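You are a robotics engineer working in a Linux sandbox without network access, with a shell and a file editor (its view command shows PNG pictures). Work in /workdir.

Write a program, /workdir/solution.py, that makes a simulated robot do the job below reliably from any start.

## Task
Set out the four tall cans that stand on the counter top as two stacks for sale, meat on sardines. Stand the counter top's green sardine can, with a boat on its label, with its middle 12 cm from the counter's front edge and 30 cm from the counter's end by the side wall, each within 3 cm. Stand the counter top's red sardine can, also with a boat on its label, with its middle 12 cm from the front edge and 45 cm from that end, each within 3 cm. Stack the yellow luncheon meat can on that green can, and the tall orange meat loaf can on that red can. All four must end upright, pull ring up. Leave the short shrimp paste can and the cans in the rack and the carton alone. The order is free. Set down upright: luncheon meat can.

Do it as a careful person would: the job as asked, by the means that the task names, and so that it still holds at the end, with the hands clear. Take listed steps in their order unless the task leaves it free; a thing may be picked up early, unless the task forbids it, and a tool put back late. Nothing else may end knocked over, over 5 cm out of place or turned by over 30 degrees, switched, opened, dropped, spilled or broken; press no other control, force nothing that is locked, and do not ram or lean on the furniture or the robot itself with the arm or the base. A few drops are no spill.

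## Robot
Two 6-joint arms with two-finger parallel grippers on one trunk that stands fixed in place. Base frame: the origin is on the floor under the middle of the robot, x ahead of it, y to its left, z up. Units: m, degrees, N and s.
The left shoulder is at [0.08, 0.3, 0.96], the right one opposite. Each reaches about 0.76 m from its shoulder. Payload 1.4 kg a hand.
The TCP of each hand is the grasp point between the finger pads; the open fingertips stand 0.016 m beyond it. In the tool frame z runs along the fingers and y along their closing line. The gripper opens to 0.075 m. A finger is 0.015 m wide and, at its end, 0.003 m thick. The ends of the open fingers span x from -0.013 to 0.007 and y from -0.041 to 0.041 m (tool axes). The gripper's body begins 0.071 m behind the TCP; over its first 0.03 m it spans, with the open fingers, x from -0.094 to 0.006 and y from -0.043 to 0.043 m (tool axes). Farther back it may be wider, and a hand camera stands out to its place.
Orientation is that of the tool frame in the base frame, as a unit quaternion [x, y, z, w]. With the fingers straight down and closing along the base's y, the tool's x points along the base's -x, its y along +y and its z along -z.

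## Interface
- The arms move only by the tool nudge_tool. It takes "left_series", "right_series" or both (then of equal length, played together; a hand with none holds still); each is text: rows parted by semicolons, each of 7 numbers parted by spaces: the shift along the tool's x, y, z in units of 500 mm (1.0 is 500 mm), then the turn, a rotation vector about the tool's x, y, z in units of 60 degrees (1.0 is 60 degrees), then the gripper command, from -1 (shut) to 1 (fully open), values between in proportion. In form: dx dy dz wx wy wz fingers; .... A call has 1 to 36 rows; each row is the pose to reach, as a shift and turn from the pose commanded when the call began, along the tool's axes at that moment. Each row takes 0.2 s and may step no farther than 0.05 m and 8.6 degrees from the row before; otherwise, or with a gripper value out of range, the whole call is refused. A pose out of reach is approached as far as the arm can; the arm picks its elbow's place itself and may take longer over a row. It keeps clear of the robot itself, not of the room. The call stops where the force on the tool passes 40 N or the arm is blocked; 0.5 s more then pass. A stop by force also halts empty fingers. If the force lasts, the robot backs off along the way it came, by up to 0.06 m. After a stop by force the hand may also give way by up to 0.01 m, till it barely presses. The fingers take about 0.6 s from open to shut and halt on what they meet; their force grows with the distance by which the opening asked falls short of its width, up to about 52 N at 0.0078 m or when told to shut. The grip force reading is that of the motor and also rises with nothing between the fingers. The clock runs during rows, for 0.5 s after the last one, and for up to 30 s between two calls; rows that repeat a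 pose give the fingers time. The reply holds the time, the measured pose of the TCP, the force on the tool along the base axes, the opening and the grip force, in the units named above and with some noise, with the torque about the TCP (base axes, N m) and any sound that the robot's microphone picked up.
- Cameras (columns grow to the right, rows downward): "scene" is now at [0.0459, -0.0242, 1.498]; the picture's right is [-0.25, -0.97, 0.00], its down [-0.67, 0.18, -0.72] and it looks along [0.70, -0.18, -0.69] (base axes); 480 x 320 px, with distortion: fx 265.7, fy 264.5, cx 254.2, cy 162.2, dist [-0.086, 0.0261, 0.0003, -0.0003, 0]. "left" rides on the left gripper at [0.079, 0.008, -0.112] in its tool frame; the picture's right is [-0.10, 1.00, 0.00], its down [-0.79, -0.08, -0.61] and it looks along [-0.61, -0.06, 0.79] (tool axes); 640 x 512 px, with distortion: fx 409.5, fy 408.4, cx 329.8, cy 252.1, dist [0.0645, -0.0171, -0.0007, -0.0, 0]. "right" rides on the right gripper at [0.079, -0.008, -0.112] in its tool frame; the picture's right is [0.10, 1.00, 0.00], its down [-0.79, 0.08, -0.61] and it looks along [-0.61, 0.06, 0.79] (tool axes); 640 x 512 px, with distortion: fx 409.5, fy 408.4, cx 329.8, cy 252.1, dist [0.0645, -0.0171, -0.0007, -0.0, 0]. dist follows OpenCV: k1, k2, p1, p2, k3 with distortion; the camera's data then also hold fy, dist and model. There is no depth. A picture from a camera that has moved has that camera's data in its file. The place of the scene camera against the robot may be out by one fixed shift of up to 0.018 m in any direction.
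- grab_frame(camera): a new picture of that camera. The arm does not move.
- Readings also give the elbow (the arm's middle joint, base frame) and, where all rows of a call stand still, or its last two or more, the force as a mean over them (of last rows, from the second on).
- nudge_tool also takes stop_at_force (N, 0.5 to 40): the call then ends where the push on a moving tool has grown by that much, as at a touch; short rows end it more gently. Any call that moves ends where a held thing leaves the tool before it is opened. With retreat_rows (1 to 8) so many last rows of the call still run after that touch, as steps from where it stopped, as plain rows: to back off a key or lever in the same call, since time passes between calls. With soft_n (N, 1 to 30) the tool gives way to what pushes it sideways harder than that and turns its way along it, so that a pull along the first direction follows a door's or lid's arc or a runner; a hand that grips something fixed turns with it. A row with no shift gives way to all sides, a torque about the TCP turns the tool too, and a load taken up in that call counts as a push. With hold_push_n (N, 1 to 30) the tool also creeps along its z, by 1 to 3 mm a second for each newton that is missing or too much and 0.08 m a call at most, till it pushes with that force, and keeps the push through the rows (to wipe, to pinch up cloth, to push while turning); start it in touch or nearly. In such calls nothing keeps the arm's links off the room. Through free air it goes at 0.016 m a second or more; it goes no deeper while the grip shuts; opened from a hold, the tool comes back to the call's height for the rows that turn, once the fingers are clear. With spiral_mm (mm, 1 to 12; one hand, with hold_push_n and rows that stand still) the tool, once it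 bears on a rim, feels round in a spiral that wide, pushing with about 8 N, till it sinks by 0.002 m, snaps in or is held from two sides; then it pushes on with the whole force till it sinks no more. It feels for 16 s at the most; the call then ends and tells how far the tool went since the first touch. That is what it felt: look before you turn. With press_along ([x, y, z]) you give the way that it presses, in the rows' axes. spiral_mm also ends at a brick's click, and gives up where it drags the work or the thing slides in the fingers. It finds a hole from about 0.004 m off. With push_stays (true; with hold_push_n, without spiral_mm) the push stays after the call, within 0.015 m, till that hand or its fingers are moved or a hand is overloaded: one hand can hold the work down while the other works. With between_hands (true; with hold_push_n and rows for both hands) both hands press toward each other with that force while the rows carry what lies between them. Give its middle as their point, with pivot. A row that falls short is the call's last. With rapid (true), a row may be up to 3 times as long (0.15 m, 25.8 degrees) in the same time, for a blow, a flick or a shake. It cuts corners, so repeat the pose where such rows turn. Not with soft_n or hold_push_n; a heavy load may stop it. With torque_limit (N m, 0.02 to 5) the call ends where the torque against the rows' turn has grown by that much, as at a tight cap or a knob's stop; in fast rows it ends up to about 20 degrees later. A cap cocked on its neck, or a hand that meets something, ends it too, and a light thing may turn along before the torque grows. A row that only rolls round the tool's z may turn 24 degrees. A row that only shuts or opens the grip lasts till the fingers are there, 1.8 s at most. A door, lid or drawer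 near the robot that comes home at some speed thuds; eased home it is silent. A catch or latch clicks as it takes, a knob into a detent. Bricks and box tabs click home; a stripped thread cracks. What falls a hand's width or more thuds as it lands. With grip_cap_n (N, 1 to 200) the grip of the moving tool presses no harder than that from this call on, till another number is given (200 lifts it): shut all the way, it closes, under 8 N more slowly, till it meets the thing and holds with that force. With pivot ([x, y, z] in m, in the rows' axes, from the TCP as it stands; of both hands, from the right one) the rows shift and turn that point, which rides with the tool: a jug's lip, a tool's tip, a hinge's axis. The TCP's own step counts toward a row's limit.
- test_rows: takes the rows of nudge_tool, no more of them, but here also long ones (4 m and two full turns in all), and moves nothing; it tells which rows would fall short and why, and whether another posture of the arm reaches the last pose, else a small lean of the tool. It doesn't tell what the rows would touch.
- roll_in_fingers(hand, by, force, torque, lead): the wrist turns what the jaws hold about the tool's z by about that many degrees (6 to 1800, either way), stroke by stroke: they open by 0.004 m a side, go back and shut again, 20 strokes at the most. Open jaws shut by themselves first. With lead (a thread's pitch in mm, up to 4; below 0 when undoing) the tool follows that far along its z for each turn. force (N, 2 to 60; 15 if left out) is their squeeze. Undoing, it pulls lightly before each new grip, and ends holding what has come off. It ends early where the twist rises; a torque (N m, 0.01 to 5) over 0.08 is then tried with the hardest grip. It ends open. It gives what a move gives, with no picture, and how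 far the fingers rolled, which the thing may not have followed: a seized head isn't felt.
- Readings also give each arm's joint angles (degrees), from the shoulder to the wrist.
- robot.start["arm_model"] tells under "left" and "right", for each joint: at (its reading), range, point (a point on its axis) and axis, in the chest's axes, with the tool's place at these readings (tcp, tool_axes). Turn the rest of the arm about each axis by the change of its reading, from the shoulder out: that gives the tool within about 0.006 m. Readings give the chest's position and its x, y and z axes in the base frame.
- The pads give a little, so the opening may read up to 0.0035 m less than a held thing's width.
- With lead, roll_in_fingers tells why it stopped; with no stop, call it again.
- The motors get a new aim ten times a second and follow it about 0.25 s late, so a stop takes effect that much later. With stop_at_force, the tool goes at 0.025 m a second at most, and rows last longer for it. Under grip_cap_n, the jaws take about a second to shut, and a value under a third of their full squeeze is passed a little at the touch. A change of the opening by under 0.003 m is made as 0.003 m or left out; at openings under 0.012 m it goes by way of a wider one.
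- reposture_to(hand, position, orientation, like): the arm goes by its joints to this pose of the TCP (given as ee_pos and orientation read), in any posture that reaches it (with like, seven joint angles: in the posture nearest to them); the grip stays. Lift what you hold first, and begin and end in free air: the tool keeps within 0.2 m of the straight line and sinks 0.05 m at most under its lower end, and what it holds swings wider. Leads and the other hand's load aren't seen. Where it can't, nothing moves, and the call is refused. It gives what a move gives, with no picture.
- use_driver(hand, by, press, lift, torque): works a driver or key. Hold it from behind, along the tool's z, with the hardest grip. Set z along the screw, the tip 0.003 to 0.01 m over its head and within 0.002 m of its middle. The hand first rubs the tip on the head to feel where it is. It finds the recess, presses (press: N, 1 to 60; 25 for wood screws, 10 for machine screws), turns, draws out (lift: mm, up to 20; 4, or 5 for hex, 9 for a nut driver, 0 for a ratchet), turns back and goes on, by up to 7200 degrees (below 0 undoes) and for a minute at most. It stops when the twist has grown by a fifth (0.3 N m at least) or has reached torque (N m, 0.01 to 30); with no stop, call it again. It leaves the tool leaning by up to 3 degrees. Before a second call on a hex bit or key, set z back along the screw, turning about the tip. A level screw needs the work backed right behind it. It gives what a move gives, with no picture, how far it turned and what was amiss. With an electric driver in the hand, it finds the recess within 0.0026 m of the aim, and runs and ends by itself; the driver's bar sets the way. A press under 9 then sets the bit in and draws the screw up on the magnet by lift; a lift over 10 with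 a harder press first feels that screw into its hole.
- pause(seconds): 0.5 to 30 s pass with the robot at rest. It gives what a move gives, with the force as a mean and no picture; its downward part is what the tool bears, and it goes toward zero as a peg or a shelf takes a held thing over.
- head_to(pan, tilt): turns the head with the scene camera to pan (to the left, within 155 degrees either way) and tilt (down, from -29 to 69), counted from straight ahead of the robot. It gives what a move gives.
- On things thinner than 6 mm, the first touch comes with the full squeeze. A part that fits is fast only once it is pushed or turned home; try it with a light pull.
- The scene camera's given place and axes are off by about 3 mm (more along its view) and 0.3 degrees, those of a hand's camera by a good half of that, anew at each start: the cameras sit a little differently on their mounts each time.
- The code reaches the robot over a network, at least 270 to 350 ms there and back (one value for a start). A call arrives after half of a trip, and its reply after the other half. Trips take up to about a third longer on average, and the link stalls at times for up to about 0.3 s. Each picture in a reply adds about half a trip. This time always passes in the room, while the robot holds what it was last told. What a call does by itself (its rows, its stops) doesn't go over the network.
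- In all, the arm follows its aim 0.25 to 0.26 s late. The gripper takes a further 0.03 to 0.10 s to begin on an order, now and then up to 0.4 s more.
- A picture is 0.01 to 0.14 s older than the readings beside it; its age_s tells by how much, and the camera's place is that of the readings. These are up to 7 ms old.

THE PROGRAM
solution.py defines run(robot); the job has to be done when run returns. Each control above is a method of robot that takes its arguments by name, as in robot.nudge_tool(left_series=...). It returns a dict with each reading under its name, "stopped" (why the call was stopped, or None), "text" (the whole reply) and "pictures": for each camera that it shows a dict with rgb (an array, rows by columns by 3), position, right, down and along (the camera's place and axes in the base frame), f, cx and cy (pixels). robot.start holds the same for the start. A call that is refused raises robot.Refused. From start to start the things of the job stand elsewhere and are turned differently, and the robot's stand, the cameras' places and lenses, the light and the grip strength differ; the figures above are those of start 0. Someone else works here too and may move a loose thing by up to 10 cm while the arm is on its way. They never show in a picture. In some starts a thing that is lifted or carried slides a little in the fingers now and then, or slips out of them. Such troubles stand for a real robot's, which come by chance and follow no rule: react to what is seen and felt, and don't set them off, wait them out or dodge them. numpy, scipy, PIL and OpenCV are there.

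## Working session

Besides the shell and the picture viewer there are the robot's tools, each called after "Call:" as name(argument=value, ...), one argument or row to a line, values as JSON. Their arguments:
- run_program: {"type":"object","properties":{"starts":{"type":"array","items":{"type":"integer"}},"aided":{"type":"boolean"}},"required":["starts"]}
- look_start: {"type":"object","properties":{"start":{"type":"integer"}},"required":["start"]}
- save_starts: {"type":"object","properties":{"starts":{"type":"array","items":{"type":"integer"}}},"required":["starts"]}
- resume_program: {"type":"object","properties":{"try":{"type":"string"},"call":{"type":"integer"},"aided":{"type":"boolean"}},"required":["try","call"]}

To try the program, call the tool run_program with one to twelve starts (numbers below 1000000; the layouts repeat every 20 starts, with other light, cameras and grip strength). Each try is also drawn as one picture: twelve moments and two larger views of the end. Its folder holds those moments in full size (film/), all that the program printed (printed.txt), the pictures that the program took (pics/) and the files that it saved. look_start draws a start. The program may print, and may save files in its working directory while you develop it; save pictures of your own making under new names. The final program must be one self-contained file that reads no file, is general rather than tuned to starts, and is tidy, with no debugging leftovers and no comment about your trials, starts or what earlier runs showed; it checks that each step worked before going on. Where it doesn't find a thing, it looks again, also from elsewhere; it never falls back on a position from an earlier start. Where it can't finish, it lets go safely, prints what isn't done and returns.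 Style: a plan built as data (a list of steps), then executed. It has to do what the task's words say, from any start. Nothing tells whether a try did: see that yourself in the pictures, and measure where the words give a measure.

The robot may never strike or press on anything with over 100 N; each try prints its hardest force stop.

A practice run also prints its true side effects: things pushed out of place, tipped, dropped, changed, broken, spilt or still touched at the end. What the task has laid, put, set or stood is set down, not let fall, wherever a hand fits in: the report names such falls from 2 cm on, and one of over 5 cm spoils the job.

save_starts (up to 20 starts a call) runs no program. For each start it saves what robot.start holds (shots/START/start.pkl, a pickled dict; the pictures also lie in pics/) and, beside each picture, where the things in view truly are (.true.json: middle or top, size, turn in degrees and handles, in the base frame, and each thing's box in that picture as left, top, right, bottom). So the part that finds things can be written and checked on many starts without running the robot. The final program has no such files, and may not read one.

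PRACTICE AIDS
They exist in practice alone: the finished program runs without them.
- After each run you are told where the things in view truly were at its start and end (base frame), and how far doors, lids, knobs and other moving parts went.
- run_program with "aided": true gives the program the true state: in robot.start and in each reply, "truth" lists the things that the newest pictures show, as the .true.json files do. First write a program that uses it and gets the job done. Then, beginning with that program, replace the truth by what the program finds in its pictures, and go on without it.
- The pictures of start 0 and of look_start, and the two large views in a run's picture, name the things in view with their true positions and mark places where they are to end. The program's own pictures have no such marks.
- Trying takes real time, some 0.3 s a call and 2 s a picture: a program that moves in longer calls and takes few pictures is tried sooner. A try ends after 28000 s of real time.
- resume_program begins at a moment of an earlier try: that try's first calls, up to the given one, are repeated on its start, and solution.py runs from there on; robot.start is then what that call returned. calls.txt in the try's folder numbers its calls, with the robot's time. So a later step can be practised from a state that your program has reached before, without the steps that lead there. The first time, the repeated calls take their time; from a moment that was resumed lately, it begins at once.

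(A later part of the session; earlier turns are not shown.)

```bash
cd /workdir && cat src/c_arm.py src/d_plan.py
```

```text
# ---------------------------------------------------------------- moving

SLACK, NEAR_SLACK = 0.035, 0.015    # how far a hand may miss its goal in the open, and as it nears a can


class Trouble(Exception):
    """A step did not go as planned."""


@dataclass
class Pose:
    """A TCP with the tool's axes as columns, or an array of them."""
    tcp: np.ndarray
    tool: np.ndarray

    def __getitem__(self, index):
        return Pose(self.tcp[index], self.tool[index])

    def shifted(self, shift):
        tcp = self.tcp + shift
        return Pose(tcp, np.broadcast_to(self.tool, tcp.shape + (3,)))

    def back(self, distance):
        """Drawn back along the fingers, and tilted so that the hand's camera keeps in view what was between them."""
        tilt = Rotation.from_rotvec([0, 60 * distance, 0], degrees=True).as_matrix()
        return Pose(self.tcp + distance * self.tool @ [0.14, 0, -1], self.tool @ tilt)

    def place(self, local):
        return self.tcp[..., None, :] + local @ np.swapaxes(self.tool, -1, -2)

    def carry(self, can):
        """Where a can is that is given in the tool frame."""
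        return Can(self.tcp + self.tool @ can.centre, self.tool @ can.axis)

    def relative(self, can):
        return Can((can.centre - self.tcp) @ self.tool, can.axis @ self.tool)


def joined(poses):
    return Pose(np.concatenate([p.tcp.reshape(-1, 3) for p in poses]),
                np.concatenate([p.tool.reshape(-1, 3, 3) for p in poses]))


def tool_frame(azimuth, pitch):
    """The fingers close level and point toward the azimuth, pitched up from straight down."""
    angles = np.stack(np.broadcast_arrays(azimuth, 180 - pitch), axis=-1)
    return Rotation.from_euler("ZY", angles, degrees=True).as_matrix()


def route(start, goal, vias=(), step=0.02, count=None):
    """Evenly spaced poses from start to goal, with the TCP passing the vias."""
    corners = np.array([start.tcp, *vias, goal.tcp])
    run = np.r_[0, np.cumsum(np.linalg.norm(np.diff(corners, axis=0), axis=1) + 1e-9)]
    turn = Rotation.from_matrix(goal.tool @ start.tool.T).as_rotvec()
    count = count or 2 + int(max(run[-1] / step, np.degrees(np.linalg.norm(turn)) / 4.5))
    share = np.linspace(0, 1, count)
    return Pose(np.stack([np.interp(share * run[-1], run, c) for c in corners.T], axis=-1),
                Rotation.from_rotvec(np.outer(share, turn)).as_matrix() @ start.tool)


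@dataclass(eq=False)
class Balls:
    """A shape made of balls."""
    centres: np.ndarray
    radii: np.ndarray

    def distance(self, points):
        return (cdist(points.reshape(-1, 3), self.centres) - self.radii).min(-1).reshape(points.shape[:-1])


class Arm:
    """Kinematics of one arm, for arrays of joint angles in radians."""

    def __init__(self, model, chest):
        self.turning = np.linalg.norm(model["axis"], axis=1) > 0.5
        self.rest = np.radians(model["at"])[self.turning]
        self.limits = np.radians(model["range"])[self.turning].T + np.radians([[1], [-1]])
        self.points = np.array(model["point"])[self.turning] + chest
        self.axes = unit(np.array(model["axis"])[self.turning])
        tool = Rotation.from_matrix(np.array(model["tool_axes"]).T).as_matrix()
        self.end = Pose(np.array(model["tcp"]) + chest, tool)

    def forward(self, joints):
        """The tool's poses, and the point and axis of each joint."""
        turn, shift = np.tile(np.eye(3), (len(joints), 1, 1)), 0.0
        points, axes = [], []
        for point, axis, angle in zip(self.points, self.axes, (joints - self.rest).T):
            points.append(turn @ point + shift)
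            axes.append(turn @ axis)
            turn = turn @ Rotation.from_rotvec(np.outer(angle, axis)).as_matrix()
            shift = points[-1] - turn @ point
        return Pose(turn @ self.end.tcp + shift, turn @ self.end.tool), np.stack(points, 1), np.stack(axes, 1)

    def inverse(self, goals):
        """Joint angles for the poses, and whether each is reached."""
        joints = np.tile(self.rest, (len(goals.tcp), 1))
        missing = np.ones(len(joints), bool)
        for _ in range(30):
            now, points, axes = self.forward(joints[missing])
            wanted = goals[missing]
            error = np.c_[wanted.tcp - now.tcp, 0.1 * np.cross(now.tool, wanted.tool, axis=1).sum(-1)]
            effect = np.concatenate([np.cross(axes, now.tcp[:, None] - points), 0.2 * axes], axis=-1)
            step = np.linalg.solve(effect @ np.swapaxes(effect, 1, 2) + 1e-4 * np.eye(6), effect @ error[..., None])
            step = step[..., 0] / np.maximum(np.abs(step).max(1) / 0.4, 1)
            joints[missing] = np.clip(joints[missing] + step, *self.limits)
            missing[missing] = np.linalg.norm(error, axis=1) > 2e-4
            if not missing.any():
                break
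        return joints, ~missing


class Hand:
    """One arm with its gripper.  Poses are in the scene camera's frame: readings, shifted and twisted."""
    FRICTION_LAG = np.radians([0.18, 0.45, 0.45, 0.5, 0.3, 0.25])
    STIFFNESS = np.array([80.0, 80, 80, 10, 10, 10])

    def __init__(self, robot, side, readings):
        self.robot, self.side, self.readings = robot, side, readings
        self.outward = 1 if side == "left" else -1
        self.arm = Arm(robot.start["arm_model"][side], np.array(robot.start["chest position"]))
        self.shift, self.twist = np.zeros(3), np.eye(3)
        self.proven_shift = self.shift
        self.aim, self.lag = self.read_pose(), np.zeros(6)
        self.fingers = 1
        self.held = None

    @property
    def opening(self):
        return self.readings[self.side + "_opening"]

    @property
    def grips(self):
        return self.held is not None and abs(self.opening - 2 * RADIUS) < 0.007

    def read_pose(self):
        return Pose(np.array(self.readings[self.side + "_ee_pos"]),
                    Rotation.from_quat(self.readings[self.side + "_orientation"]).as_matrix())

    def pose(self):
        read = self.read_pose()
        return Pose(read.tcp + self.shift, read.tool @ self.twist)

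    def solve(self, poses):
        return self.arm.inverse(Pose(poses.tcp - self.shift, poses.tool @ self.twist.T))

    def shape(self, poses, held=None):
        """Balls that cover the hand, the forearm and a held can at these poses; and which poses are reached."""
        joints, reached = self.solve(poses)
        elbow, wrist, roll = np.moveaxis(self.arm.forward(joints)[1][:, 2:5] + self.shift, 1, 0)
        finger = FINGER_BALLS + [0, RADIUS if held else OPENING / 2, 0, 0]
        balls = [finger, finger * [1, -1, 1, 1], BODY_BALLS]
        if held:
            rims = lattice([-1, 1], range(0, 360, 45))
            across = np.array([[0, 1, 0], np.cross([0, 1, 0], held.axis), [0, 0, 0]])
            balls.append(np.c_[held.centre + np.outer(rims[:, 0] * (HEIGHT / 2 - 0.008), held.axis)
                               + (RADIUS - 0.006) * heading(rims[:, 1]) @ across, np.full(len(rims), 0.008)])
        balls = np.vstack(balls)
        forearm = np.concatenate([np.linspace(elbow, wrist, 5, axis=1), roll[:, None]], axis=1)
        return (np.concatenate([poses.place(balls[:, :3]), forearm], axis=1),
                np.r_[balls[:, 3], np.full(6, 0.048)], reached)

    def obstacle(self):
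        centres, radii, _ = self.shape(joined([self.pose()]), self.held)
        return Balls(centres[0], radii + 0.02)

    def send(self, aims):
        """Command these poses in turn, and a rest at the last."""
        turns = Rotation.from_matrix(self.aim.tool.T @ aims.tool).as_rotvec(degrees=True)
        rows = np.c_[(aims.tcp - self.aim.tcp) @ self.aim.tool / 0.5, turns / 60, np.full(len(turns), self.fingers)]
        series = ";".join(" ".join(f"{value:.5f}" for value in row) for row in [*rows, rows[-1]])
        reply = self.robot.nudge_tool(**{self.side + "_series": series})
        self.readings.update(reply)
        self.aim = aims[-1]
        if reply["stopped"] or "out of reach" in reply["text"]:
            self.aim, self.lag = self.read_pose(), np.zeros(6)
        if reply["stopped"]:
            raise Trouble(f"the {self.side} hand stopped: {reply['stopped']}")

    def follow(self, path, slack=SLACK):
        """Move along the poses, aiming ahead by what friction and the load take from each joint.

        A hand that ends farther off its goal than the slack has met something; part of a smaller miss is added to
        later aims.  With a slack of None the hand is meant to touch things.
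        """
        joints, _ = self.solve(path)
        poses, points, axes = self.arm.forward(joints)
        sags = np.cross(axes, poses.tcp[:, None] - points)[..., 2] * (WEIGHT if self.held else 0) / self.STIFFNESS
        aims = []
        for before, after, sag in zip(joints, joints[1:], sags[1:]):
            self.lag = np.clip(self.lag + 4 * (after - before), -self.FRICTION_LAG, self.FRICTION_LAG)
            aims.append(after + self.lag + sag)
        poses = self.arm.forward(np.array(aims))[0]
        poses = joined([route(self.aim, poses[0], step=0.04)[1:], poses[1:]])
        for first in range(0, len(poses.tcp), 35):
            self.send(poses[first:first + 35])
        if slack:
            if np.linalg.norm(self.pose().tcp - path.tcp[-1]) > slack:
                raise Trouble(f"the {self.side} hand fell short of its aim")
            missed = joints[-1] - self.solve(joined([self.pose()]))[0]
            missed *= 0.6 / max(1, np.abs(missed).max() / np.radians(2))
            self.aim = self.arm.forward(self.arm.inverse(joined([self.aim]))[0] - missed)[0][0]

    def go(self, goal, step=0.015, slack=SLACK):
        self.follow(route(self.pose(), goal, step=step), slack)

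    def settle(self, goal, tolerance=0.002):
        """Make up for what the hand is off the goal, unless something holds it back."""
        before = np.inf
        for _ in range(4):
            off = np.linalg.norm(self.pose().tcp - goal.tcp)
            if off < tolerance or off > max(0.009, 0.9 * before):
                break
            before = off
            self.go(goal)

    def lower(self, resting):
        """Go down in small steps until what the can stands on keeps the hand from following; then ease off."""
        heights = [np.inf, self.pose().tcp[2]]
        for gap in np.arange(min(0.016, heights[-1] - resting.tcp[2] - 0.004), -0.03, -0.004):
            self.go(resting.shifted(gap * UP), slack=None)
            heights.append(self.pose().tcp[2])
            if heights[-3] - heights[-1] < 0.002 and heights[-1] > resting.tcp[2] + gap + 0.007:
                return self.go(self.pose().shifted(-0.002 * UP), slack=None)
        raise Trouble("the can met nothing to stand on")

    def set_fingers(self, command):
        self.fingers = command
        self.send(joined([self.aim] * 4))

    def release(self):
        self.held = None
        self.set_fingers(1)

    def view(self):
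        picture = dict(self.robot.grab_frame(camera=self.side)["pictures"][self.side])
        read, pose = self.read_pose(), self.pose()
        turn = pose.tool @ read.tool.T
        picture["position"] = pose.tcp + turn @ (picture["position"] - read.tcp)
        picture.update({key: turn @ picture[key] for key in ("right", "down", "along")})
        return HandView(picture, pose.tcp, pose.tool, self.opening)

    def correct(self, seen, can, axis):
        """Correct the hand's place and its turn about an axis of the tool, by a can that was seen and is known."""
        pose = self.pose()
        turn = 0.75 * (np.cross(seen.axis, can.axis) @ pose.tool @ axis)
        self.twist = self.twist @ Rotation.from_rotvec(turn * axis).as_matrix()
        self.shift = self.shift + can.centre - self.pose().carry(pose.relative(seen)).centre


# ---------------------------------------------------------------- planning

def can_on(cans, name):
    return any(apart(can, cans[name].above) < RADIUS for other, can in cans.items() if other != name)


def crowded(cans, goal):
    return any(apart(can, goal) < can.extent + goal.extent + 0.015 for can in cans)


class Step:
    base = None

    def concerns(self):
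        return {self.can, self.base or self.can}

    def holds(self, counter, cans):
        can = cans[self.can]
        return can.upright and apart(can, self.goal(counter, cans)) < self.tolerance(cans)


@dataclass
class Stand(Step):
    """Stand a can at a measured spot of the counter top."""
    can: str
    from_front: float
    from_end: float

    def __str__(self):
        return (f"stand the {NAMES[self.can]} {self.from_front * 100:.0f} cm from the front edge "
                f"and {self.from_end * 100:.0f} cm from the end")

    def goal(self, counter, cans):
        return counter.place(self.from_front, self.from_end)

    def tolerance(self, cans):
        return 0.023 if can_on(cans, self.can) else 0.017


@dataclass
class Stack(Step):
    """Stack a can on another."""
    can: str
    base: str

    def __str__(self):
        return f"stack the {NAMES[self.can]} on the {NAMES[self.base]}"

    def goal(self, counter, cans):
        return cans[self.base].above

    def tolerance(self, cans):
        return 0.0105


PLAN = [
    Stand("green", from_front=0.12, from_end=0.30),
    Stand("red", from_front=0.12, from_end=0.45),
    Stack("yellow", base="green"),
    Stack("orange", base="red"),
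]

# Grips, the best first: the fingers' angle to the way from lid to bottom, and their place above the can's middle.
SIDE_GRIPS = [(55, 0.007), (62, 0.017), (47, 0.005), (68, 0.025)]
END_GRIPS = [(135, 0), (-45, 0), (122, 0), (-58, 0)]    # for a can that lies, from its bottom or its lid
TURNS = np.arange(-75, 76, 7.5)     # the directions from which a hand may come to a can
LOOKS = [0.16, 0.11, 0.07, 0.04]    # how far back along the fingers the hand looks on its way to a can
HOVER = 0.024                       # a can is carried this high over where it stands
CLOSE = 0.006                       # and lined up with the can under it at this height
AMPLE_ROOM, LEAST_ROOM = 0.022, 0.004
# Where a can may wait: from the front edge, from the end.
SIDINGS = [(0.12, 0.13), (0.19, 0.13), (0.10, 0.21), (0.12, 0.30),
           (0.12, 0.45), (0.10, 0.54), (0.12, 0.62), (0.19, 0.62)]
CROSSWISE = [-110, -90, -70, 70, 90, 110]   # the directions of its ring in which a can is laid there to be stood up
HOPELESS = 20                       # the effort of a move that cannot be made; a plain one takes 1


@cache
def grip_at(pitch, height, depth):
    """A can in the tool frame, as the fingers take it at that angle and height, and that far beyond its axis."""
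    return Pose(np.array([depth * np.sign(pitch), 0, height]), tool_frame(0, pitch)).relative(Can(np.zeros(3), UP))


def grips_for(can, goal):
    """A can that lies is taken less deeply, and is first laid crosswise unless it can be stood up as it is."""
    kinds = END_GRIPS if not goal.upright else SIDE_GRIPS if can.ring_known else []
    return [grip_at(pitch, height, 0.004 if can.upright else -0.006) for pitch, height in kinds]


def end_on(grip):
    """Whether the hand's camera faces an end of the can in that grip, and sees little of its label."""
    return abs(grip.axis @ CAMERA_AXIS) > 0.8


def holding(grip, can, turn):
    """The pose(s) of a hand that has the can in that grip, turned about the can's axis."""
    def frame(closing, axis):
        return np.stack([np.cross(closing, axis), closing, np.broadcast_to(axis, closing.shape)], axis=-1)

    turned = Rotation.from_rotvec(np.multiply.outer(turn, can.axis), degrees=True)
    closing = turned.apply(heading(90) if can.upright else np.cross(can.axis, UP) * np.sign(grip.axis[0]))
    tool = frame(closing, can.axis) @ frame(CLOSING_AXIS, unit(grip.axis * [1, 0, 1])).T
    return Pose(can.centre - tool @ grip.centre, tool)


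def nearing(grip, can, turn, distance):
    """The same hand that far back; to a can that lies it comes round in an arc, to stay within reach."""
    return holding(grip, can, turn * (1 if can.upright else 1 + 12 * distance)).back(distance)


def seated(pose, held, goal):
    """The pose, shifted so that the held can just touches down at the goal."""
    can = pose.carry(held)
    return pose.shifted(np.r_[(goal.foot - can.foot)[:2], goal.lowest - can.lowest])


def swung(pose, held, goal):
    """Whether the held can would lean too much to be set down in that pose."""
    return pose.carry(held).axis @ goal.axis < np.cos(np.radians(9))


class Lanes:
    """The ways for a hand with that grip to come to a can and leave it, one for each of TURNS."""

    def __init__(self, hand, grip, can):
        poses = holding(grip, can, TURNS)
        lanes = [nearing(grip, can, TURNS, distance) for distance in (0, 0.02, *LOOKS)] + [poses.shifted(HOVER * UP)]
        self.centres, self.radii, reached = hand.shape(joined(lanes))
        elbow = np.degrees(hand.solve(poses)[0][:, 2])
        self.effort = 0.005 * np.abs(TURNS + 30 * hand.outward) + 4 * ramp(elbow, 42, 22) ** 2
        self.effort[~reached.reshape(len(lanes), -1).all(0) | (elbow < 22)] = HOPELESS
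        self.upright, self.hindrance = can.upright, cache(self.hindrance)

    def hindrance(self, obstacle):
        """The effort that it takes to pass the obstacle in each lane; where a can lies is known less well."""
        room = (obstacle.distance(self.centres) - self.radii).min(-1).reshape(-1, len(TURNS)).min(0)
        if isinstance(obstacle, Can) and not (self.upright and obstacle.upright):
            room = room - 0.008
        return (np.maximum(AMPLE_ROOM - room, 0) / 0.009) ** 2 + HOPELESS * (room < LEAST_ROOM)

    def easiest(self, obstacles, failed=()):
        """Effort and turn of the best lane.  It is hard to pass things closely, and with the elbow straight."""
        effort = self.effort + sum(self.hindrance(obstacle) for obstacle in obstacles)
        effort = effort + 0.5 * sum(np.abs(TURNS - move.turn) < 12 for move in failed)
        return effort.min(), TURNS[np.argmin(effort)]


@dataclass
class Move:
    """A can taken from its place to a goal, which is on the base or else on the counter top."""
    can: str
    goal: Can
    base: str
    hand: Hand
    grip: Can
    turn: float


class Planner:
    """Chooses the next move by playing the steps through, in every order that they allow.

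    It knows the moves that failed, and the landings: where a can came to stand that was aimed at a place.
    """

    def __init__(self, steps, counter, hands, sidings, failed, landings):
        self.steps, self.counter, self.sidings = steps, counter, sidings
        self.failed, self.landings = failed, landings
        self.beds = [lying(siding.centre, heading(angle)) for siding in sidings for angle in CROSSWISE]
        self.surroundings = {hand: [counter, other.obstacle()] for hand, other in zip(hands, hands[::-1])}
        self.lanes, self.easiest_way = cache(Lanes), cache(self.easiest_way)

    def easiest_move(self, cans, name, goal, base=None):
        """The least effort to take that can to the goal, and the move; None if there is none."""
        can, others = cans[name], [can for other, can in cans.items() if other != name]
        options = [(HOPELESS, None)]
        if (can.upright or not base) and not can_on(cans, name) and not crowded(others, goal):
            for hand, surroundings in self.surroundings.items():
                failed = [move for move in self.failed if move.can == name and move.hand is hand]
                setbacks = 0.4 * sum(apart(move.goal, goal) < RADIUS for move in failed[1:])
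                across = max(-hand.outward * (can.centre[1] + goal.centre[1]), 0)
                for rank, grip in enumerate(grips_for(can, goal)):
                    taking, turn = self.lanes(hand, grip, can).easiest(surroundings + others, failed)
                    if taking < HOPELESS:
                        leaving, _ = self.lanes(hand, grip, goal).easiest(surroundings + others)
                        effort = 1 + taking + leaving + setbacks + across + 1.5 * apart(can, goal) + 0.1 * rank
                        options.append((effort, Move(name, goal, base, hand, grip, turn)))
        return min(options, key=lambda option: option[0])

    def easiest_way(self, layout, detours):
        """The least effort to make all steps hold from this layout of (name, can) pairs, and the first move."""
        cans = dict(layout)
        left = [step for step in self.steps if not step.holds(self.counter, cans)]
        if not left:
            return 0, None
        waiting = [step.can for step in left]
        options = []

        def weigh(name, goal, base=None, needed=False, detour=0):
            effort, move = self.easiest_move(cans, name, goal, base)
            if move or needed:
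                after = {**cans, name: self.landings.get(goal, goal)}
                later, _ = self.easiest_way(tuple(after.items()), detours - detour)
                options.append((effort + 0.99 * later, move))

        for step in left:
            if step.base not in waiting:
                weigh(step.can, step.goal(self.counter, cans), step.base, needed=True)
        for name in [name for name in NAMES if name in cans]:
            if cans[name].upright:
                for siding in [siding for siding in self.sidings if detours and apart(siding, cans[name]) > RADIUS]:
                    weigh(name, siding, detour=1)
            else:
                for place in self.sidings + self.beds * (cans[name] not in self.beds):
                    weigh(name, place)
        return min(options, key=lambda option: option[0])

    def next_move(self, cans):
        """The first move of the easiest way that sets one can aside, or more if one is not enough."""
        for detours in (1, 2, 3):
            effort, move = self.easiest_way(tuple(cans.items()), detours)
            if effort < HOPELESS:
                break
        return move
```

```bash
cd /workdir && cat src/e_job.py
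```

```text
# ---------------------------------------------------------------- the job

MOST_MOVES = 20
HEAD_POSES = [(-14, 46), (-5, 50), (-22, 52), (3, 44), (-10, 38)]
LOOKOUTS = [(0.10, 5), (0.30, 30)]  # how far out a hand goes to look for a can, and how far it turns inward
LEAST_MATCH = {"green": 0.6, "red": 0.78, "yellow": 0.7, "orange": 0.87}


class Job:
    def __init__(self, robot):
        self.robot = robot
        readings = dict(robot.start)
        self.hands = [Hand(robot, side, readings) for side in ("left", "right")]
        self.counter = self.scene = None
        self.cans = {}          # where each can was last seen or set down
        self.found = set()      # those that a camera saw in the last survey
        self.rough = set()      # those whose place only a hand's camera has told
        self.carried = None

    # ---- finding things

    def look_at_scene(self, parked=True):
        picture = self.robot.grab_frame(camera="scene")["pictures"]["scene"]
        self.scene = SceneView(picture, None if parked else self.scene.beige)

    def find_counter(self):
        """Turn the head until two pictures agree on the counter's corner."""
        earlier = []
        for pan, tilt in HEAD_POSES:
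            self.robot.head_to(pan=pan, tilt=tilt)
            self.look_at_scene()
            counter = self.scene.find_counter()
            if counter and any(np.linalg.norm(counter.corner - corner) < 0.015 for corner in earlier):
                self.counter = counter
                return
            earlier += [counter.corner] if counter else []
        raise Trouble("the counter's corner was not found")

    def note(self, name, can):
        """Keep a can's new place.  Where the ring of a lying can is stays known only while it lies as it did."""
        before = self.cans.get(name)
        if not can.upright:
            alike = before.axis @ can.axis if before and apart(before, can) < 0.04 else 0
            can = Can(can.centre, can.axis * np.copysign(1, alike), ring_known=abs(alike) > 0.8 and before.ring_known)
        self.cans[name] = can

    def is_at(self, name, place):
        return name in self.cans and apart(place, self.cans[name]) < 0.015

    def possible(self, name, can):
        """Whether the can could rest there: on the counter or on a can, and not newly where something else is."""
        others = [other for key, other in self.cans.items() if key != name]
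        supported = can.foot[2] < COUNTER_Z + HEIGHT / 2 or any(apart(can, other.above) < RADIUS for other in others)
        core = np.linspace(can.foot, can.top, 7)[1:-1]
        room = min(thing.distance(core).min() for thing in [self.counter, *others])
        return supported and (room > 0.009 or self.is_at(name, can))

    def spot(self, name, least_change=0.0):
        """Whether the last scene picture shows the can; its place is noted if it has changed by that much."""
        before, ranked = self.cans.get(name), []
        for can, quality in self.scene.search(self.scene.label(name, before), self.counter):
            stacked = can.centre[2] > COUNTER_Z + HEIGHT
            quality += 0.12 * self.is_at(name, can) + 0.08 * stacked - 0.05 * (not can.upright)
            if quality > LEAST_MATCH[name] and self.possible(name, can):
                ranked.append((quality, can))
        if ranked:
            can = max(ranked, key=lambda match: match[0])[1]
            if before is None or apart(can, before) >= max(least_change, 0.012 * can_on(self.cans, name)):
                self.note(name, can)
                self.rough.discard(name)
        return bool(ranked)

    def glance(self, names):
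        """Which of these cans the scene camera sees now."""
        self.look_at_scene()
        return {name for name in names if self.spot(name)}

    def check_others(self):
        """See whether a can that is not in hand has moved; one that an arm partly covers is placed less well."""
        self.look_at_scene(parked=False)
        arms = [hand.obstacle() for hand in self.hands]
        for name in [name for name in NAMES if name in self.cans]:
            sight_line = np.linspace(self.cans[name].centre, self.scene.position, 50)
            self.spot(name, 0.045 if min(arm.distance(sight_line).min() for arm in arms) < 0.01 else 0.015)

    def find_short_can(self):
        """The shrimp paste can has the colour of the meat loaf can, and is only to be kept clear of."""
        colour = self.scene.like("orange")
        self.scene.paint(colour, self.cans["orange"].centre + lattice(*[[-0.03, 0.03]] * 2, [-0.045, 0.045]), 0)
        can, quality = self.scene.search(colour, self.counter, SHORT_HEIGHT, (-0.024, 0.006))[0]
        if quality > 0.9:
            self.cans["short"] = can

    def missing(self):
        return [name for name in NAMES if name not in self.found]

    def spot_with_hand(self, hand, name):
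        """Whether the hand's camera sees the can, where it was last or else anywhere."""
        last = self.cans.get(name)
        can = last and self.view_of(last, hand).locate(name, last, 0.016) or hand.view().search(name, self.counter)
        if can and last and apart(can, last) < 0.035:
            return True
        if can and self.possible(name, resting(can)):
            self.note(name, resting(can))
            self.rough.add(name)
            return True
        return False

    def look_with_hand(self, hand, outward, turn):
        """Look for the missing cans; toward the last place of one, which then shows between the fingers."""
        post, azimuth = np.array([0.30, outward * hand.outward, 1.11]), -turn * hand.outward
        for name in sorted(self.cans.keys() & self.missing())[:1]:
            x, y, _ = self.cans[name].centre - post
            azimuth = np.clip(np.degrees(np.arctan2(y, x)), -45, 45)
        self.travel(hand, Pose(post, tool_frame(azimuth, 41)))
        self.found |= {name for name in self.missing() if self.spot_with_hand(hand, name)}
        self.travel(hand, self.park_pose(hand))

    def survey(self):
        """Find the cans; look for a hidden one again, and then with the hands."""
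        self.found = self.glance(NAMES)
        if self.missing():
            self.found |= self.glance(self.missing())
        for outward, turn in LOOKOUTS:
            for hand in self.hands:
                if self.missing():
                    self.look_with_hand(hand, outward, turn)
        if "orange" in self.found:
            self.find_short_can()

    def sidings(self):
        """Those places for a can to wait at which the scene camera last saw bare, but for the cans that are known."""
        places = [self.counter.place(*spot) for spot in SIDINGS]
        ring, bare = RADIUS * heading(np.arange(0, 360, 30)), self.scene.bare.copy()
        for can in self.cans.values():
            self.scene.paint_can(bare, can)
        return [place for place in places if self.scene.read(bare, self.scene.project(place.foot + ring)).mean() > 0.6]

    # ---- getting about

    def other(self, hand):
        return self.hands[1 - self.hands.index(hand)]

    def obstacles(self, hand):
        return [self.counter, self.other(hand).obstacle(), *self.cans.values()]

    @staticmethod
    def room(hand, poses, obstacles, held=None):
        """The hand's least distance from the obstacles at each pose; -1 out of reach."""
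        centres, radii, reached = hand.shape(poses, held)
        gaps = np.min([(thing.distance(centres) - radii).min(-1) for thing in obstacles], axis=0)
        return np.where(reached, gaps, -1)

    def roomiest(self, hand, paths, count):
        """Which of so many joined paths is short and has room to spare; a held can stays low, and off the edge."""
        room = self.room(hand, paths, self.obstacles(hand), hand.held).reshape(count, -1)[:, 1:]
        tcps = paths.tcp.reshape(count, -1, 3)
        toll = 1 + 40 * np.maximum(1 - room / AMPLE_ROOM, 0) ** 2
        if hand.held:
            from_front, _ = self.counter.measure(tcps[:, 1:])
            toll += 8 * (tcps[:, 1:, 2] - tcps[..., 2].min()) + 4 * ramp(from_front, 0.09, 0.03)
        best = np.argmin(toll.mean(-1) * np.linalg.norm(np.diff(tcps, axis=1), axis=-1).sum(-1))
        return best, room[best].min() >= min(0, room[best, 0])

    def travel(self, hand, goal):
        start = hand.pose()
        ends = np.array([start.tcp, goal.tcp])
        low, high = np.sort(ends[:, 2])
        ahead = unit(np.array([start.tool[:, 2], goal.tool[:, 2]]) * [1, 1, 0])
        ways = [[]] + [np.c_[ends[:, :2], [z, z]] for z in (low, *np.linspace(high, high + 0.2, 5))]
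        ways += [ends - ahead * backs[:, None] for backs in lattice(*[[0.04, 0.10, 0.16]] * 2)]
        ways += [np.c_[[ends[:, :2].mean(0) + offset] * 2, ends[:, 2]]
                 for offset in lattice(*[np.linspace(-0.12, 0.12, 7)] * 2)]
        best, clear = self.roomiest(hand, joined([route(start, goal, vias, count=30) for vias in ways]), len(ways))
        if not clear:
            raise Trouble(f"the {hand.side} hand has no clear way")
        hand.follow(route(start, goal, ways[best], step=0.018 if hand.held else 0.028))

    def back_off(self, hand):
        """Leave a can that stands between the fingers, backward or upward."""
        pose = hand.pose()
        ways = [route(pose, end, count=9) for end in (pose.back(0.11), pose.shifted(0.11 * UP))]
        hand.follow(ways[self.roomiest(hand, joined(ways), len(ways))[0]], slack=None)

    # ---- handling

    def view_of(self, can, hand):
        """A picture of the hand's camera, less what the cans before this one cover."""
        view = hand.view()
        for other in self.cans.values():
            if np.linalg.norm(other.centre - view.position) < np.linalg.norm(can.centre - view.position) - 0.01:
                view.hide(other)
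        return view

    def sight(self, hand, name, doubt):
        """Find the can with the hand's camera, and correct the hand's place by it."""
        can = self.cans[name]
        view = self.view_of(can, hand)
        seen = view.locate(name, can, doubt)
        if seen is None:
            del self.cans[name]
            raise Trouble(f"the {hand.side} hand's camera does not see the {NAMES[name]}")
        if name in self.rough:
            self.note(name, resting(seen))
        elif apart(seen, can) > 0.016:
            self.look_at_scene(parked=False)
            self.spot(name, 0.008)
            if self.cans[name] is not can or apart(seen, can) > 3.5 * doubt:
                raise Trouble(f"the {NAMES[name]} has moved")
        hand.correct(seen, self.cans[name], CAMERA_AXIS)
        return view, seen

    def check_lane(self, hand, name):
        """Make sure that no other can has been put in the hand's way to this one."""
        view = hand.view()
        ahead = unit(view.tool[:, 2] * [1, 1, 0])
        lane = lattice(np.linspace(-0.18, 0.04, 33), np.linspace(-0.084, 0.084, 25)) @ [ahead, np.cross(UP, ahead)]
        spots = standing(self.cans[name].centre).centre + lane
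        for other in [other for other in NAMES if other != name and other in self.cans]:
            room = np.min([can.distance(spots) for key, can in self.cans.items() if key != other], axis=0)
            strayed = view.strayed(other, self.cans[other], spots[room > RADIUS])
            if strayed:
                self.cans[other] = strayed
                raise Trouble(f"the {NAMES[other]} has come in the way")

    def check_grip(self, hand, slide=0.015):
        """Make sure that the can is between the fingers, and see how it sits there."""
        if not hand.grips:
            raise Trouble(f"the {NAMES[self.carried]} is not in the fingers")
        pose = hand.pose()
        view = self.view_of(pose.carry(hand.held), hand)
        seen = not end_on(hand.held) and view.locate_held(self.carried, pose.carry(hand.held), slide)
        if seen:
            hand.held = pose.relative(seen)
        return view

    def find_ring(self, name, view, seen):
        """Make sure that the ring of a lying can is at the end where it was taken to be."""
        assumed, near = self.cans[name], np.sign(seen.axis @ (view.position - seen.centre))
        match = view.ring_match(seen, near * seen.axis)
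        if match is None:
            raise Trouble("its end is hidden")
        ring = near if match > 0.12 else -near
        self.cans[name] = lying(assumed.centre, ring * assumed.axis)
        if ring < 0:
            raise Trouble("its pull ring is at the other end")

    def take(self, hand, name, grip, turn):
        def target(distance=0):
            return nearing(grip, self.cans[name], turn, distance)

        self.travel(hand, target(LOOKS[0]))
        self.sight(hand, name, 0.016)
        self.check_lane(hand, name)
        hand.go(target(LOOKS[1]), slack=NEAR_SLACK)
        view, seen = self.sight(hand, name, 0.006)
        self.check_lane(hand, name)
        if not self.cans[name].ring_known:
            self.find_ring(name, view, seen)
        for distance in LOOKS[2:]:
            hand.go(target(distance), slack=NEAR_SLACK)
            if not end_on(grip):
                self.sight(hand, name, 0.006)
        hand.settle(target(LOOKS[-1]), 0.004)
        hand.go(target(), step=0.012, slack=NEAR_SLACK)
        hand.settle(target(), 0.004)
        if not end_on(grip) and not hand.view().shows(name, self.cans[name]):
            raise Trouble(f"the {NAMES[name]} has moved")
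        hand.set_fingers(-1)
        can, self.carried = self.cans.pop(name), name
        hand.held = hand.pose().relative(can)
        self.check_grip(hand, slide=0.004)
        hand.correct(hand.pose().carry(hand.held), can, CLOSING_AXIS)
        hand.proven_shift = hand.shift
        self.check_others()
        hand.go(hand.pose().shifted(HOVER * UP), step=0.008)

    def placing(self, hand, goal):
        """The best pose for a hand to set its can down at the goal; the can may lean a little if it has to."""
        for lean in (0, 3, -3, 6, -6):
            grip = Can(hand.held.centre, Rotation.from_rotvec(lean * CLOSING_AXIS, degrees=True).apply(hand.held.axis))
            effort, turn = Lanes(hand, grip, goal).easiest(self.obstacles(hand))
            if effort < HOPELESS and not crowded(self.cans.values(), goal):
                return holding(grip, goal, turn)
        raise Trouble("there is no room where the can is to go")

    def watching_post(self, watcher, base, hovering):
        """A pose from which the free hand's camera sees the stack, well aside of the other hand."""
        stack = self.cans[base].centre
        azimuths = np.arange(-80, 81, 5.0)
        poses = Pose(stack - 0.13 * heading(azimuths) + 0.085 * UP, tool_frame(azimuths, 52))
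        centres, radii, _ = self.other(watcher).shape(joined([hovering.back(d) for d in (0, 0.06, 0.12)]))
        holder = Balls(centres.reshape(-1, 3), np.tile(radii, len(centres)))
        room = self.room(watcher, poses, [self.counter, holder, *self.cans.values()])
        sight_lines = np.linspace(stack, stack - 0.27 * heading(azimuths), 20)
        others = [can for name, can in self.cans.items() if name != base]
        clear = np.min([can.distance(sight_lines).min(0) for can in others], axis=0, initial=0.04)
        aside = watcher.outward * (np.degrees(np.arctan2(hovering.tool[1, 2], hovering.tool[0, 2])) - azimuths)
        merit = np.minimum(room, 0.04) + clear - 0.0003 * np.abs(aside - 70)
        if room.max() < 0.015:
            raise Trouble(f"the {watcher.side} hand has no place to watch from")
        return poses[np.argmax(np.where(room < 0.015, -np.inf, merit))]

    def misplacement(self, hand, base):
        """How far the held can is from where the hand takes it to be, judged against the can under it.

        Each camera judges well across its line of sight only; the two hands look from different sides.
        """
        own, under = self.check_grip(hand), self.cans[base]
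        believed, watching = hand.pose().carry(hand.held), self.other(hand).view()
        seen_under = watching.locate(base, under, 0.016)
        if seen_under is None:
            raise Trouble(f"the {NAMES[base]} is not seen from the side")
        lean = Rotation.from_rotvec(np.cross(under.axis, seen_under.axis))
        expected = Can(seen_under.top + lean.apply(believed.centre - under.top), lean.apply(believed.axis))
        seen = watching.locate(self.carried, expected, 0.005, FOOT, swing=2)
        if seen is None:
            raise Trouble(f"the {NAMES[self.carried]} is not seen over the {NAMES[base]}")
        sight, error = unit(seen.foot - watching.position), seen.foot - expected.foot
        weight = np.eye(3) - 0.98 * np.outer(sight, sight)
        pull, weight = weight @ error, weight + 0.03 * np.eye(3)
        own.hide(believed)
        rim = own.locate_rim(Can(under.centre - np.linalg.solve(weight, pull), UP))
        if rim:
            side = unit(np.cross(UP, rim.centre - own.position))
            pull, weight = pull + side * (side @ (under.centre - rim.centre)), weight + np.outer(side, side)
        return np.linalg.solve(weight, pull)

    def stack(self, hand, base, pose):
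        """Line the held can up with the base and bring it down rim on rim; a few millimetres off, it would lean."""
        goal, descents = self.cans[base].above, 0
        for attempt in range(12):
            hand.shift = hand.shift + self.misplacement(hand, base)
            if swung(pose, hand.held, goal):
                raise Trouble(f"the {NAMES[self.carried]} has swung in the fingers")
            off = hand.pose().tcp - seated(hand.pose(), hand.held, goal).tcp
            aside, gap = np.linalg.norm(off[:2]) - 0.0002 * attempt, off[2]
            if descents and aside < 0.004 and (gap < 0.0045 or descents == 3):
                return
            if aside < (0.004 if descents else 0.0025) and gap < 2 * CLOSE:
                hand.go(seated(pose, hand.held, goal).shifted(-(0.001 + 0.0025 * descents) * UP), slack=None)
                descents += 1
                continue
            if gap < CLOSE / 2:
                hand.go(hand.pose().shifted((CLOSE - gap) * UP), slack=None)
            hand.settle(seated(pose, hand.held, goal).shifted(CLOSE * UP))
            descents = 0
        raise Trouble(f"the {NAMES[self.carried]} could not be lined up with the {NAMES[base]}")

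    def let_go(self, hand):
        if hand.held:
            can = hand.pose().carry(hand.held)
            self.cans[self.carried] = resting(can, most_level=int(self.possible(self.carried, resting(can))))
        hand.release()
        self.back_off(hand)

    def put(self, hand, goal, base=None):
        watcher = self.other(hand)
        self.check_grip(hand)
        if base and apart(goal, self.cans[base].above) > 0.01:
            raise Trouble(f"the {NAMES[base]} has moved")
        if base and hand.held.centre @ hand.held.axis < -0.03:
            raise Trouble(f"the {NAMES[self.carried]} has slid too far down in the fingers")
        for _ in range(3):
            pose = self.placing(hand, goal)
            hovering = seated(pose, hand.held, goal).shifted(HOVER * UP)
            journeys = [(hand, hovering)]
            if base:
                # The watching hand goes first, unless the other is still where it has to be.
                post = self.watching_post(watcher, base, hovering)
                journeys.insert(int(self.room(watcher, joined([post]), [hand.obstacle()])[0] < 0.02), (watcher, post))
            for journey in journeys:
                self.travel(*journey)
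            self.check_grip(hand)
            if not swung(pose, hand.held, goal):
                break
        if base:
            self.stack(hand, base, pose)
        else:
            hand.lower(seated(pose, hand.held, goal))
        self.let_go(hand)

    def make(self, move):
        self.take(move.hand, move.can, move.grip, move.turn)
        self.put(move.hand, move.goal, move.base)

    # ---- before and after a move

    @staticmethod
    def park_pose(hand):
        return Pose(np.array([0.30, 0.34 * hand.outward, 1.12]), tool_frame(-5 * hand.outward, 55))

    def raise_hands(self):
        for hand in self.hands:
            start = hand.pose()
            if start.tcp[2] < 0.98:
                hand.go(start.shifted((1.0 - start.tcp[2]) * UP), step=0.025)
            hand.go(self.park_pose(hand), step=0.02)

    def abandon(self, hand):
        """Set the held can down where it is, else at a siding, else on whatever is under it."""
        hand.go(hand.pose().shifted(0.012 * UP), slack=None)
        self.check_grip(hand)
        here = resting(hand.pose().carry(hand.held), most_level=0)
        for goal in [here, *sorted(self.sidings(), key=lambda siding: apart(siding, here))]:
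            if hand.grips and self.counter.measure(goal.centre)[0] > 0.05 and not crowded(self.cans.values(), goal):
                self.attempt("set the can down there", self.put, hand, goal)
        if hand.grips:
            here = resting(hand.pose().carry(hand.held), most_level=0)
            hand.lower(seated(hand.pose(), hand.held, here.above if crowded(self.cans.values(), here) else here))

    def park(self, hand):
        """Let go of what the hand still holds, and clear the counter."""
        if hand.grips:
            self.attempt("set the can down again", self.abandon, hand)
        tcp = hand.pose().tcp
        if hand.fingers < 0:
            self.let_go(hand)
        elif tcp[2] < COUNTER_Z + HEIGHT + 0.025 or any(can.distance(tcp) < 0.04 for can in self.cans.values()):
            self.back_off(hand)
        if np.linalg.norm(hand.pose().tcp - self.park_pose(hand).tcp) > 0.06:
            self.travel(hand, self.park_pose(hand))
        hand.shift = hand.proven_shift

    def attempt(self, purpose, action, *arguments):
        """Whether the action went through."""
        try:
            action(*arguments)
            return True
        except (Trouble, self.robot.Refused) as trouble:
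            print(f"Could not {purpose}: {trouble}.")
            return False

    def withdraw(self):
        """Park both hands; the one that has no can goes first, to make room."""
        for hand in sorted(self.hands, key=lambda hand: hand.fingers < 0):
            any(self.attempt(f"park the {hand.side} hand", self.park, hand) for _ in range(3))

    def seen_to_hold(self, step):
        return step.concerns() <= self.found and step.holds(self.counter, self.cans)

    def execute(self, plan, left):
        """Make moves until all steps hold; left keeps those that do not."""
        self.raise_hands()
        self.find_counter()
        failed, landings, move = [], {}, None
        for made in range(MOST_MOVES + 1):
            self.attempt("look everywhere", self.survey)
            if move and not move.base and self.is_at(move.can, move.goal) and self.cans[move.can].upright:
                landings[move.goal] = self.cans[move.can]
            left[:] = [step for step in plan if not self.seen_to_hold(step)]
            steps = [step for step in plan if step.concerns() <= self.cans.keys()]
            move = Planner(steps, self.counter, self.hands, self.sidings(), failed, landings).next_move(self.cans)
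            if move is None or made == MOST_MOVES:
                return
            if not self.attempt(f"move the {NAMES[move.can]}", self.make, move):
                failed.append(move)
            self.withdraw()


def run(robot):
    job, left = Job(robot), list(PLAN)
    job.attempt("go on", job.execute, PLAN, left)
    for step in left:
        print(f"Not done: {step}.")
    if not left:
        print("Both stacks stand.")
```

```bash
cd /workdir && cat my/replay.py my/build.sh && cat my/ends.py && ls runs/029_start129 && cat runs/029_start129/printed.txt && ls runs/029_start129/pics | head -150 | tr '\n' ' '
```

```text
import sys, json, glob, numpy as np
from PIL import Image
sys.path.insert(0,'/workdir/my')
from sol import *
def load(p):
    d=json.load(open(p[:-4]+'.json')); d['rgb']=np.array(Image.open(p).convert('RGB')); return d
if __name__=='__main__':
    run=sys.argv[1]
    ps=sorted(glob.glob(f'runs/{run}/pics/*_scene.png'))
    c=None
    for p in ps[:5]:
        c=SceneView(load(p)).find_counter() or c
    for p in ps[int(sys.argv[2]):]:
        v=SceneView(load(p))
        print(p.split('/')[-1])
        for n in sys.argv[3:]:
            print('  ',n,[(np.round(np.array(c.measure(k.centre))*1000).tolist(),round(float(q),2)) for k,q in v.search(v.like(n),c)])
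def handview(p):
    d=load(p); side='left' if 'left' in p else 'right'; s=1 if side=='left' else -1
    C=np.array([[-0.10*s,1,0],[-0.79,-0.08*s,-0.61],[-0.61,-0.06*s,0.79]]); C=Rotation.from_matrix(C).as_matrix()
    A=np.array([d[k] for k in ('right','down','along')]); tool=Rotation.from_matrix(A.T@C).as_matrix()
    tcp=np.array(d['position'])-tool@[0.079,0.008*s,-0.112]
    return HandView(d,tcp,tool,0.075)
cd /workdir; cat src/[a-z]_*.py > my/sol.py
spy() { sed 's/^        return Can(best\[0\]\[0\], best\[1\]\[0\]) if label/        self.last = Can(best[0][0], best[1][0]), label, edges\n&/' my/sol.py | cat - my/dbg.py; }
if [ "$1" = dbg ]; then spy > solution.py; fi
if [ "$1" = drop ]; then spy | sed 's/^DROP = False/DROP = True/' > solution.py; fi
if [ "$1" = final ]; then cp my/sol.py solution.py; fi
if [ "$1" = hard ]; then spy | sed 's/^HARD = False/HARD = True/' > solution.py; fi
import glob,sys,numpy as np
from PIL import Image, ImageDraw
sys.path.insert(0,'my')
from replay import *
def report(run,E):
    sheet=Image.new('RGB',(1500,360*((len(E)+4)//5)))
    for i,(s,v) in enumerate(E.items()):
        c,g,r,y,o=map(np.array,v); k=c-[.282,.618]
        print(s,'green',((g-k-[.12,.30])*1000).round(),'red',((r-k-[.12,.45])*1000).round(),'upper off %.1f %.1f'%(np.linalg.norm(y-g)*1000,np.linalg.norm(o-r)*1000))
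        p=sorted(glob.glob(f'runs/{run}_start{s}/pics/*_scene.png'))[-1]
        u,w=View(load(p)).project(np.array([[c[0]-.162,c[1]-.243,1.01]]))[0]
        im=Image.open(p).convert('RGB').crop((int(u-55),int(w-72),int(u+55),int(w+60))).resize((300,360),Image.LANCZOS)
        ImageDraw.Draw(im).text((4,4),str(s),fill='white'); sheet.paste(im,(300*(i%5),360*(i//5)))
    sheet.save(f'my/ends{run}.png')
calls.txt
film
film.png
pics
printed.txt
solution.py
Could not move the luncheon meat can: the luncheon meat can is not in the fingers.
Both stacks stand.
000_left.json 000_left.png 000_right.json 000_right.png 000_scene.json 000_scene.png 005_scene.json 005_scene.png 007_scene.json 007_scene.png 008_scene.json 008_scene.png 011_left.json 011_left.png 012_scene.json 012_scene.png 013_left.json 013_left.png 015_left.json 015_left.png 016_left.json 016_left.png 019_left.json 019_left.png 021_left.json 021_left.png 025_left.json 025_left.png 027_left.json 027_left.png 028_scene.json 028_scene.png 030_left.json 030_left.png 033_left.json 033_left.png 049_scene.json 049_scene.png 052_right.json 052_right.png 053_scene.json 053_scene.png 054_right.json 054_right.png 056_right.json 056_right.png 057_right.json 057_right.png 060_right.json 060_right.png 062_right.json 062_right.png 065_right.json 065_right.png 067_right.json 067_right.png 068_scene.json 068_scene.png 070_right.json 070_right.png 073_right.json 073_right.png 088_scene.json 088_scene.png 091_right.json 091_right.png 092_right.json 092_right.png 094_right.json 094_right.png 095_right.json 095_right.png 098_right.json 098_right.png 100_right.json 100_right.png 106_right.json 106_right.png 112_scene.json 112_scene.png 114_right.json 114_right.png 115_right.json 115_right.png 118_right.json 118_right.png 119_right.json 119_right.png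 121_right.json 121_right.png 123_right.json 123_right.png 126_right.json 126_right.png 128_right.json 128_right.png 129_scene.json 129_scene.png 131_right.json 131_right.png 135_right.json 135_right.png 136_right.json 136_right.png 137_left.json 137_left.png 140_right.json 140_right.png 141_left.json 141_left.png 144_right.json 144_right.png 145_left.json 145_left.png 151_scene.json 151_scene.png 153_left.json 153_left.png 154_left.json 154_left.png 157_left.json 157_left.png 158_left.json 158_left.png 160_left.json 160_left.png 162_left.json 162_left.png 164_left.json 164_left.png 166_left.json 166_left.png 167_scene.json 167_scene.png 169_left.json 169_left.png 172_left.json 172_left.png 173_left.json 173_left.png 175_right.json 175_right.png 177_left.json 177_left.png 178_right.json 178_right.png 180_left.json 180_left.png 181_right.json 181_right.png 
```

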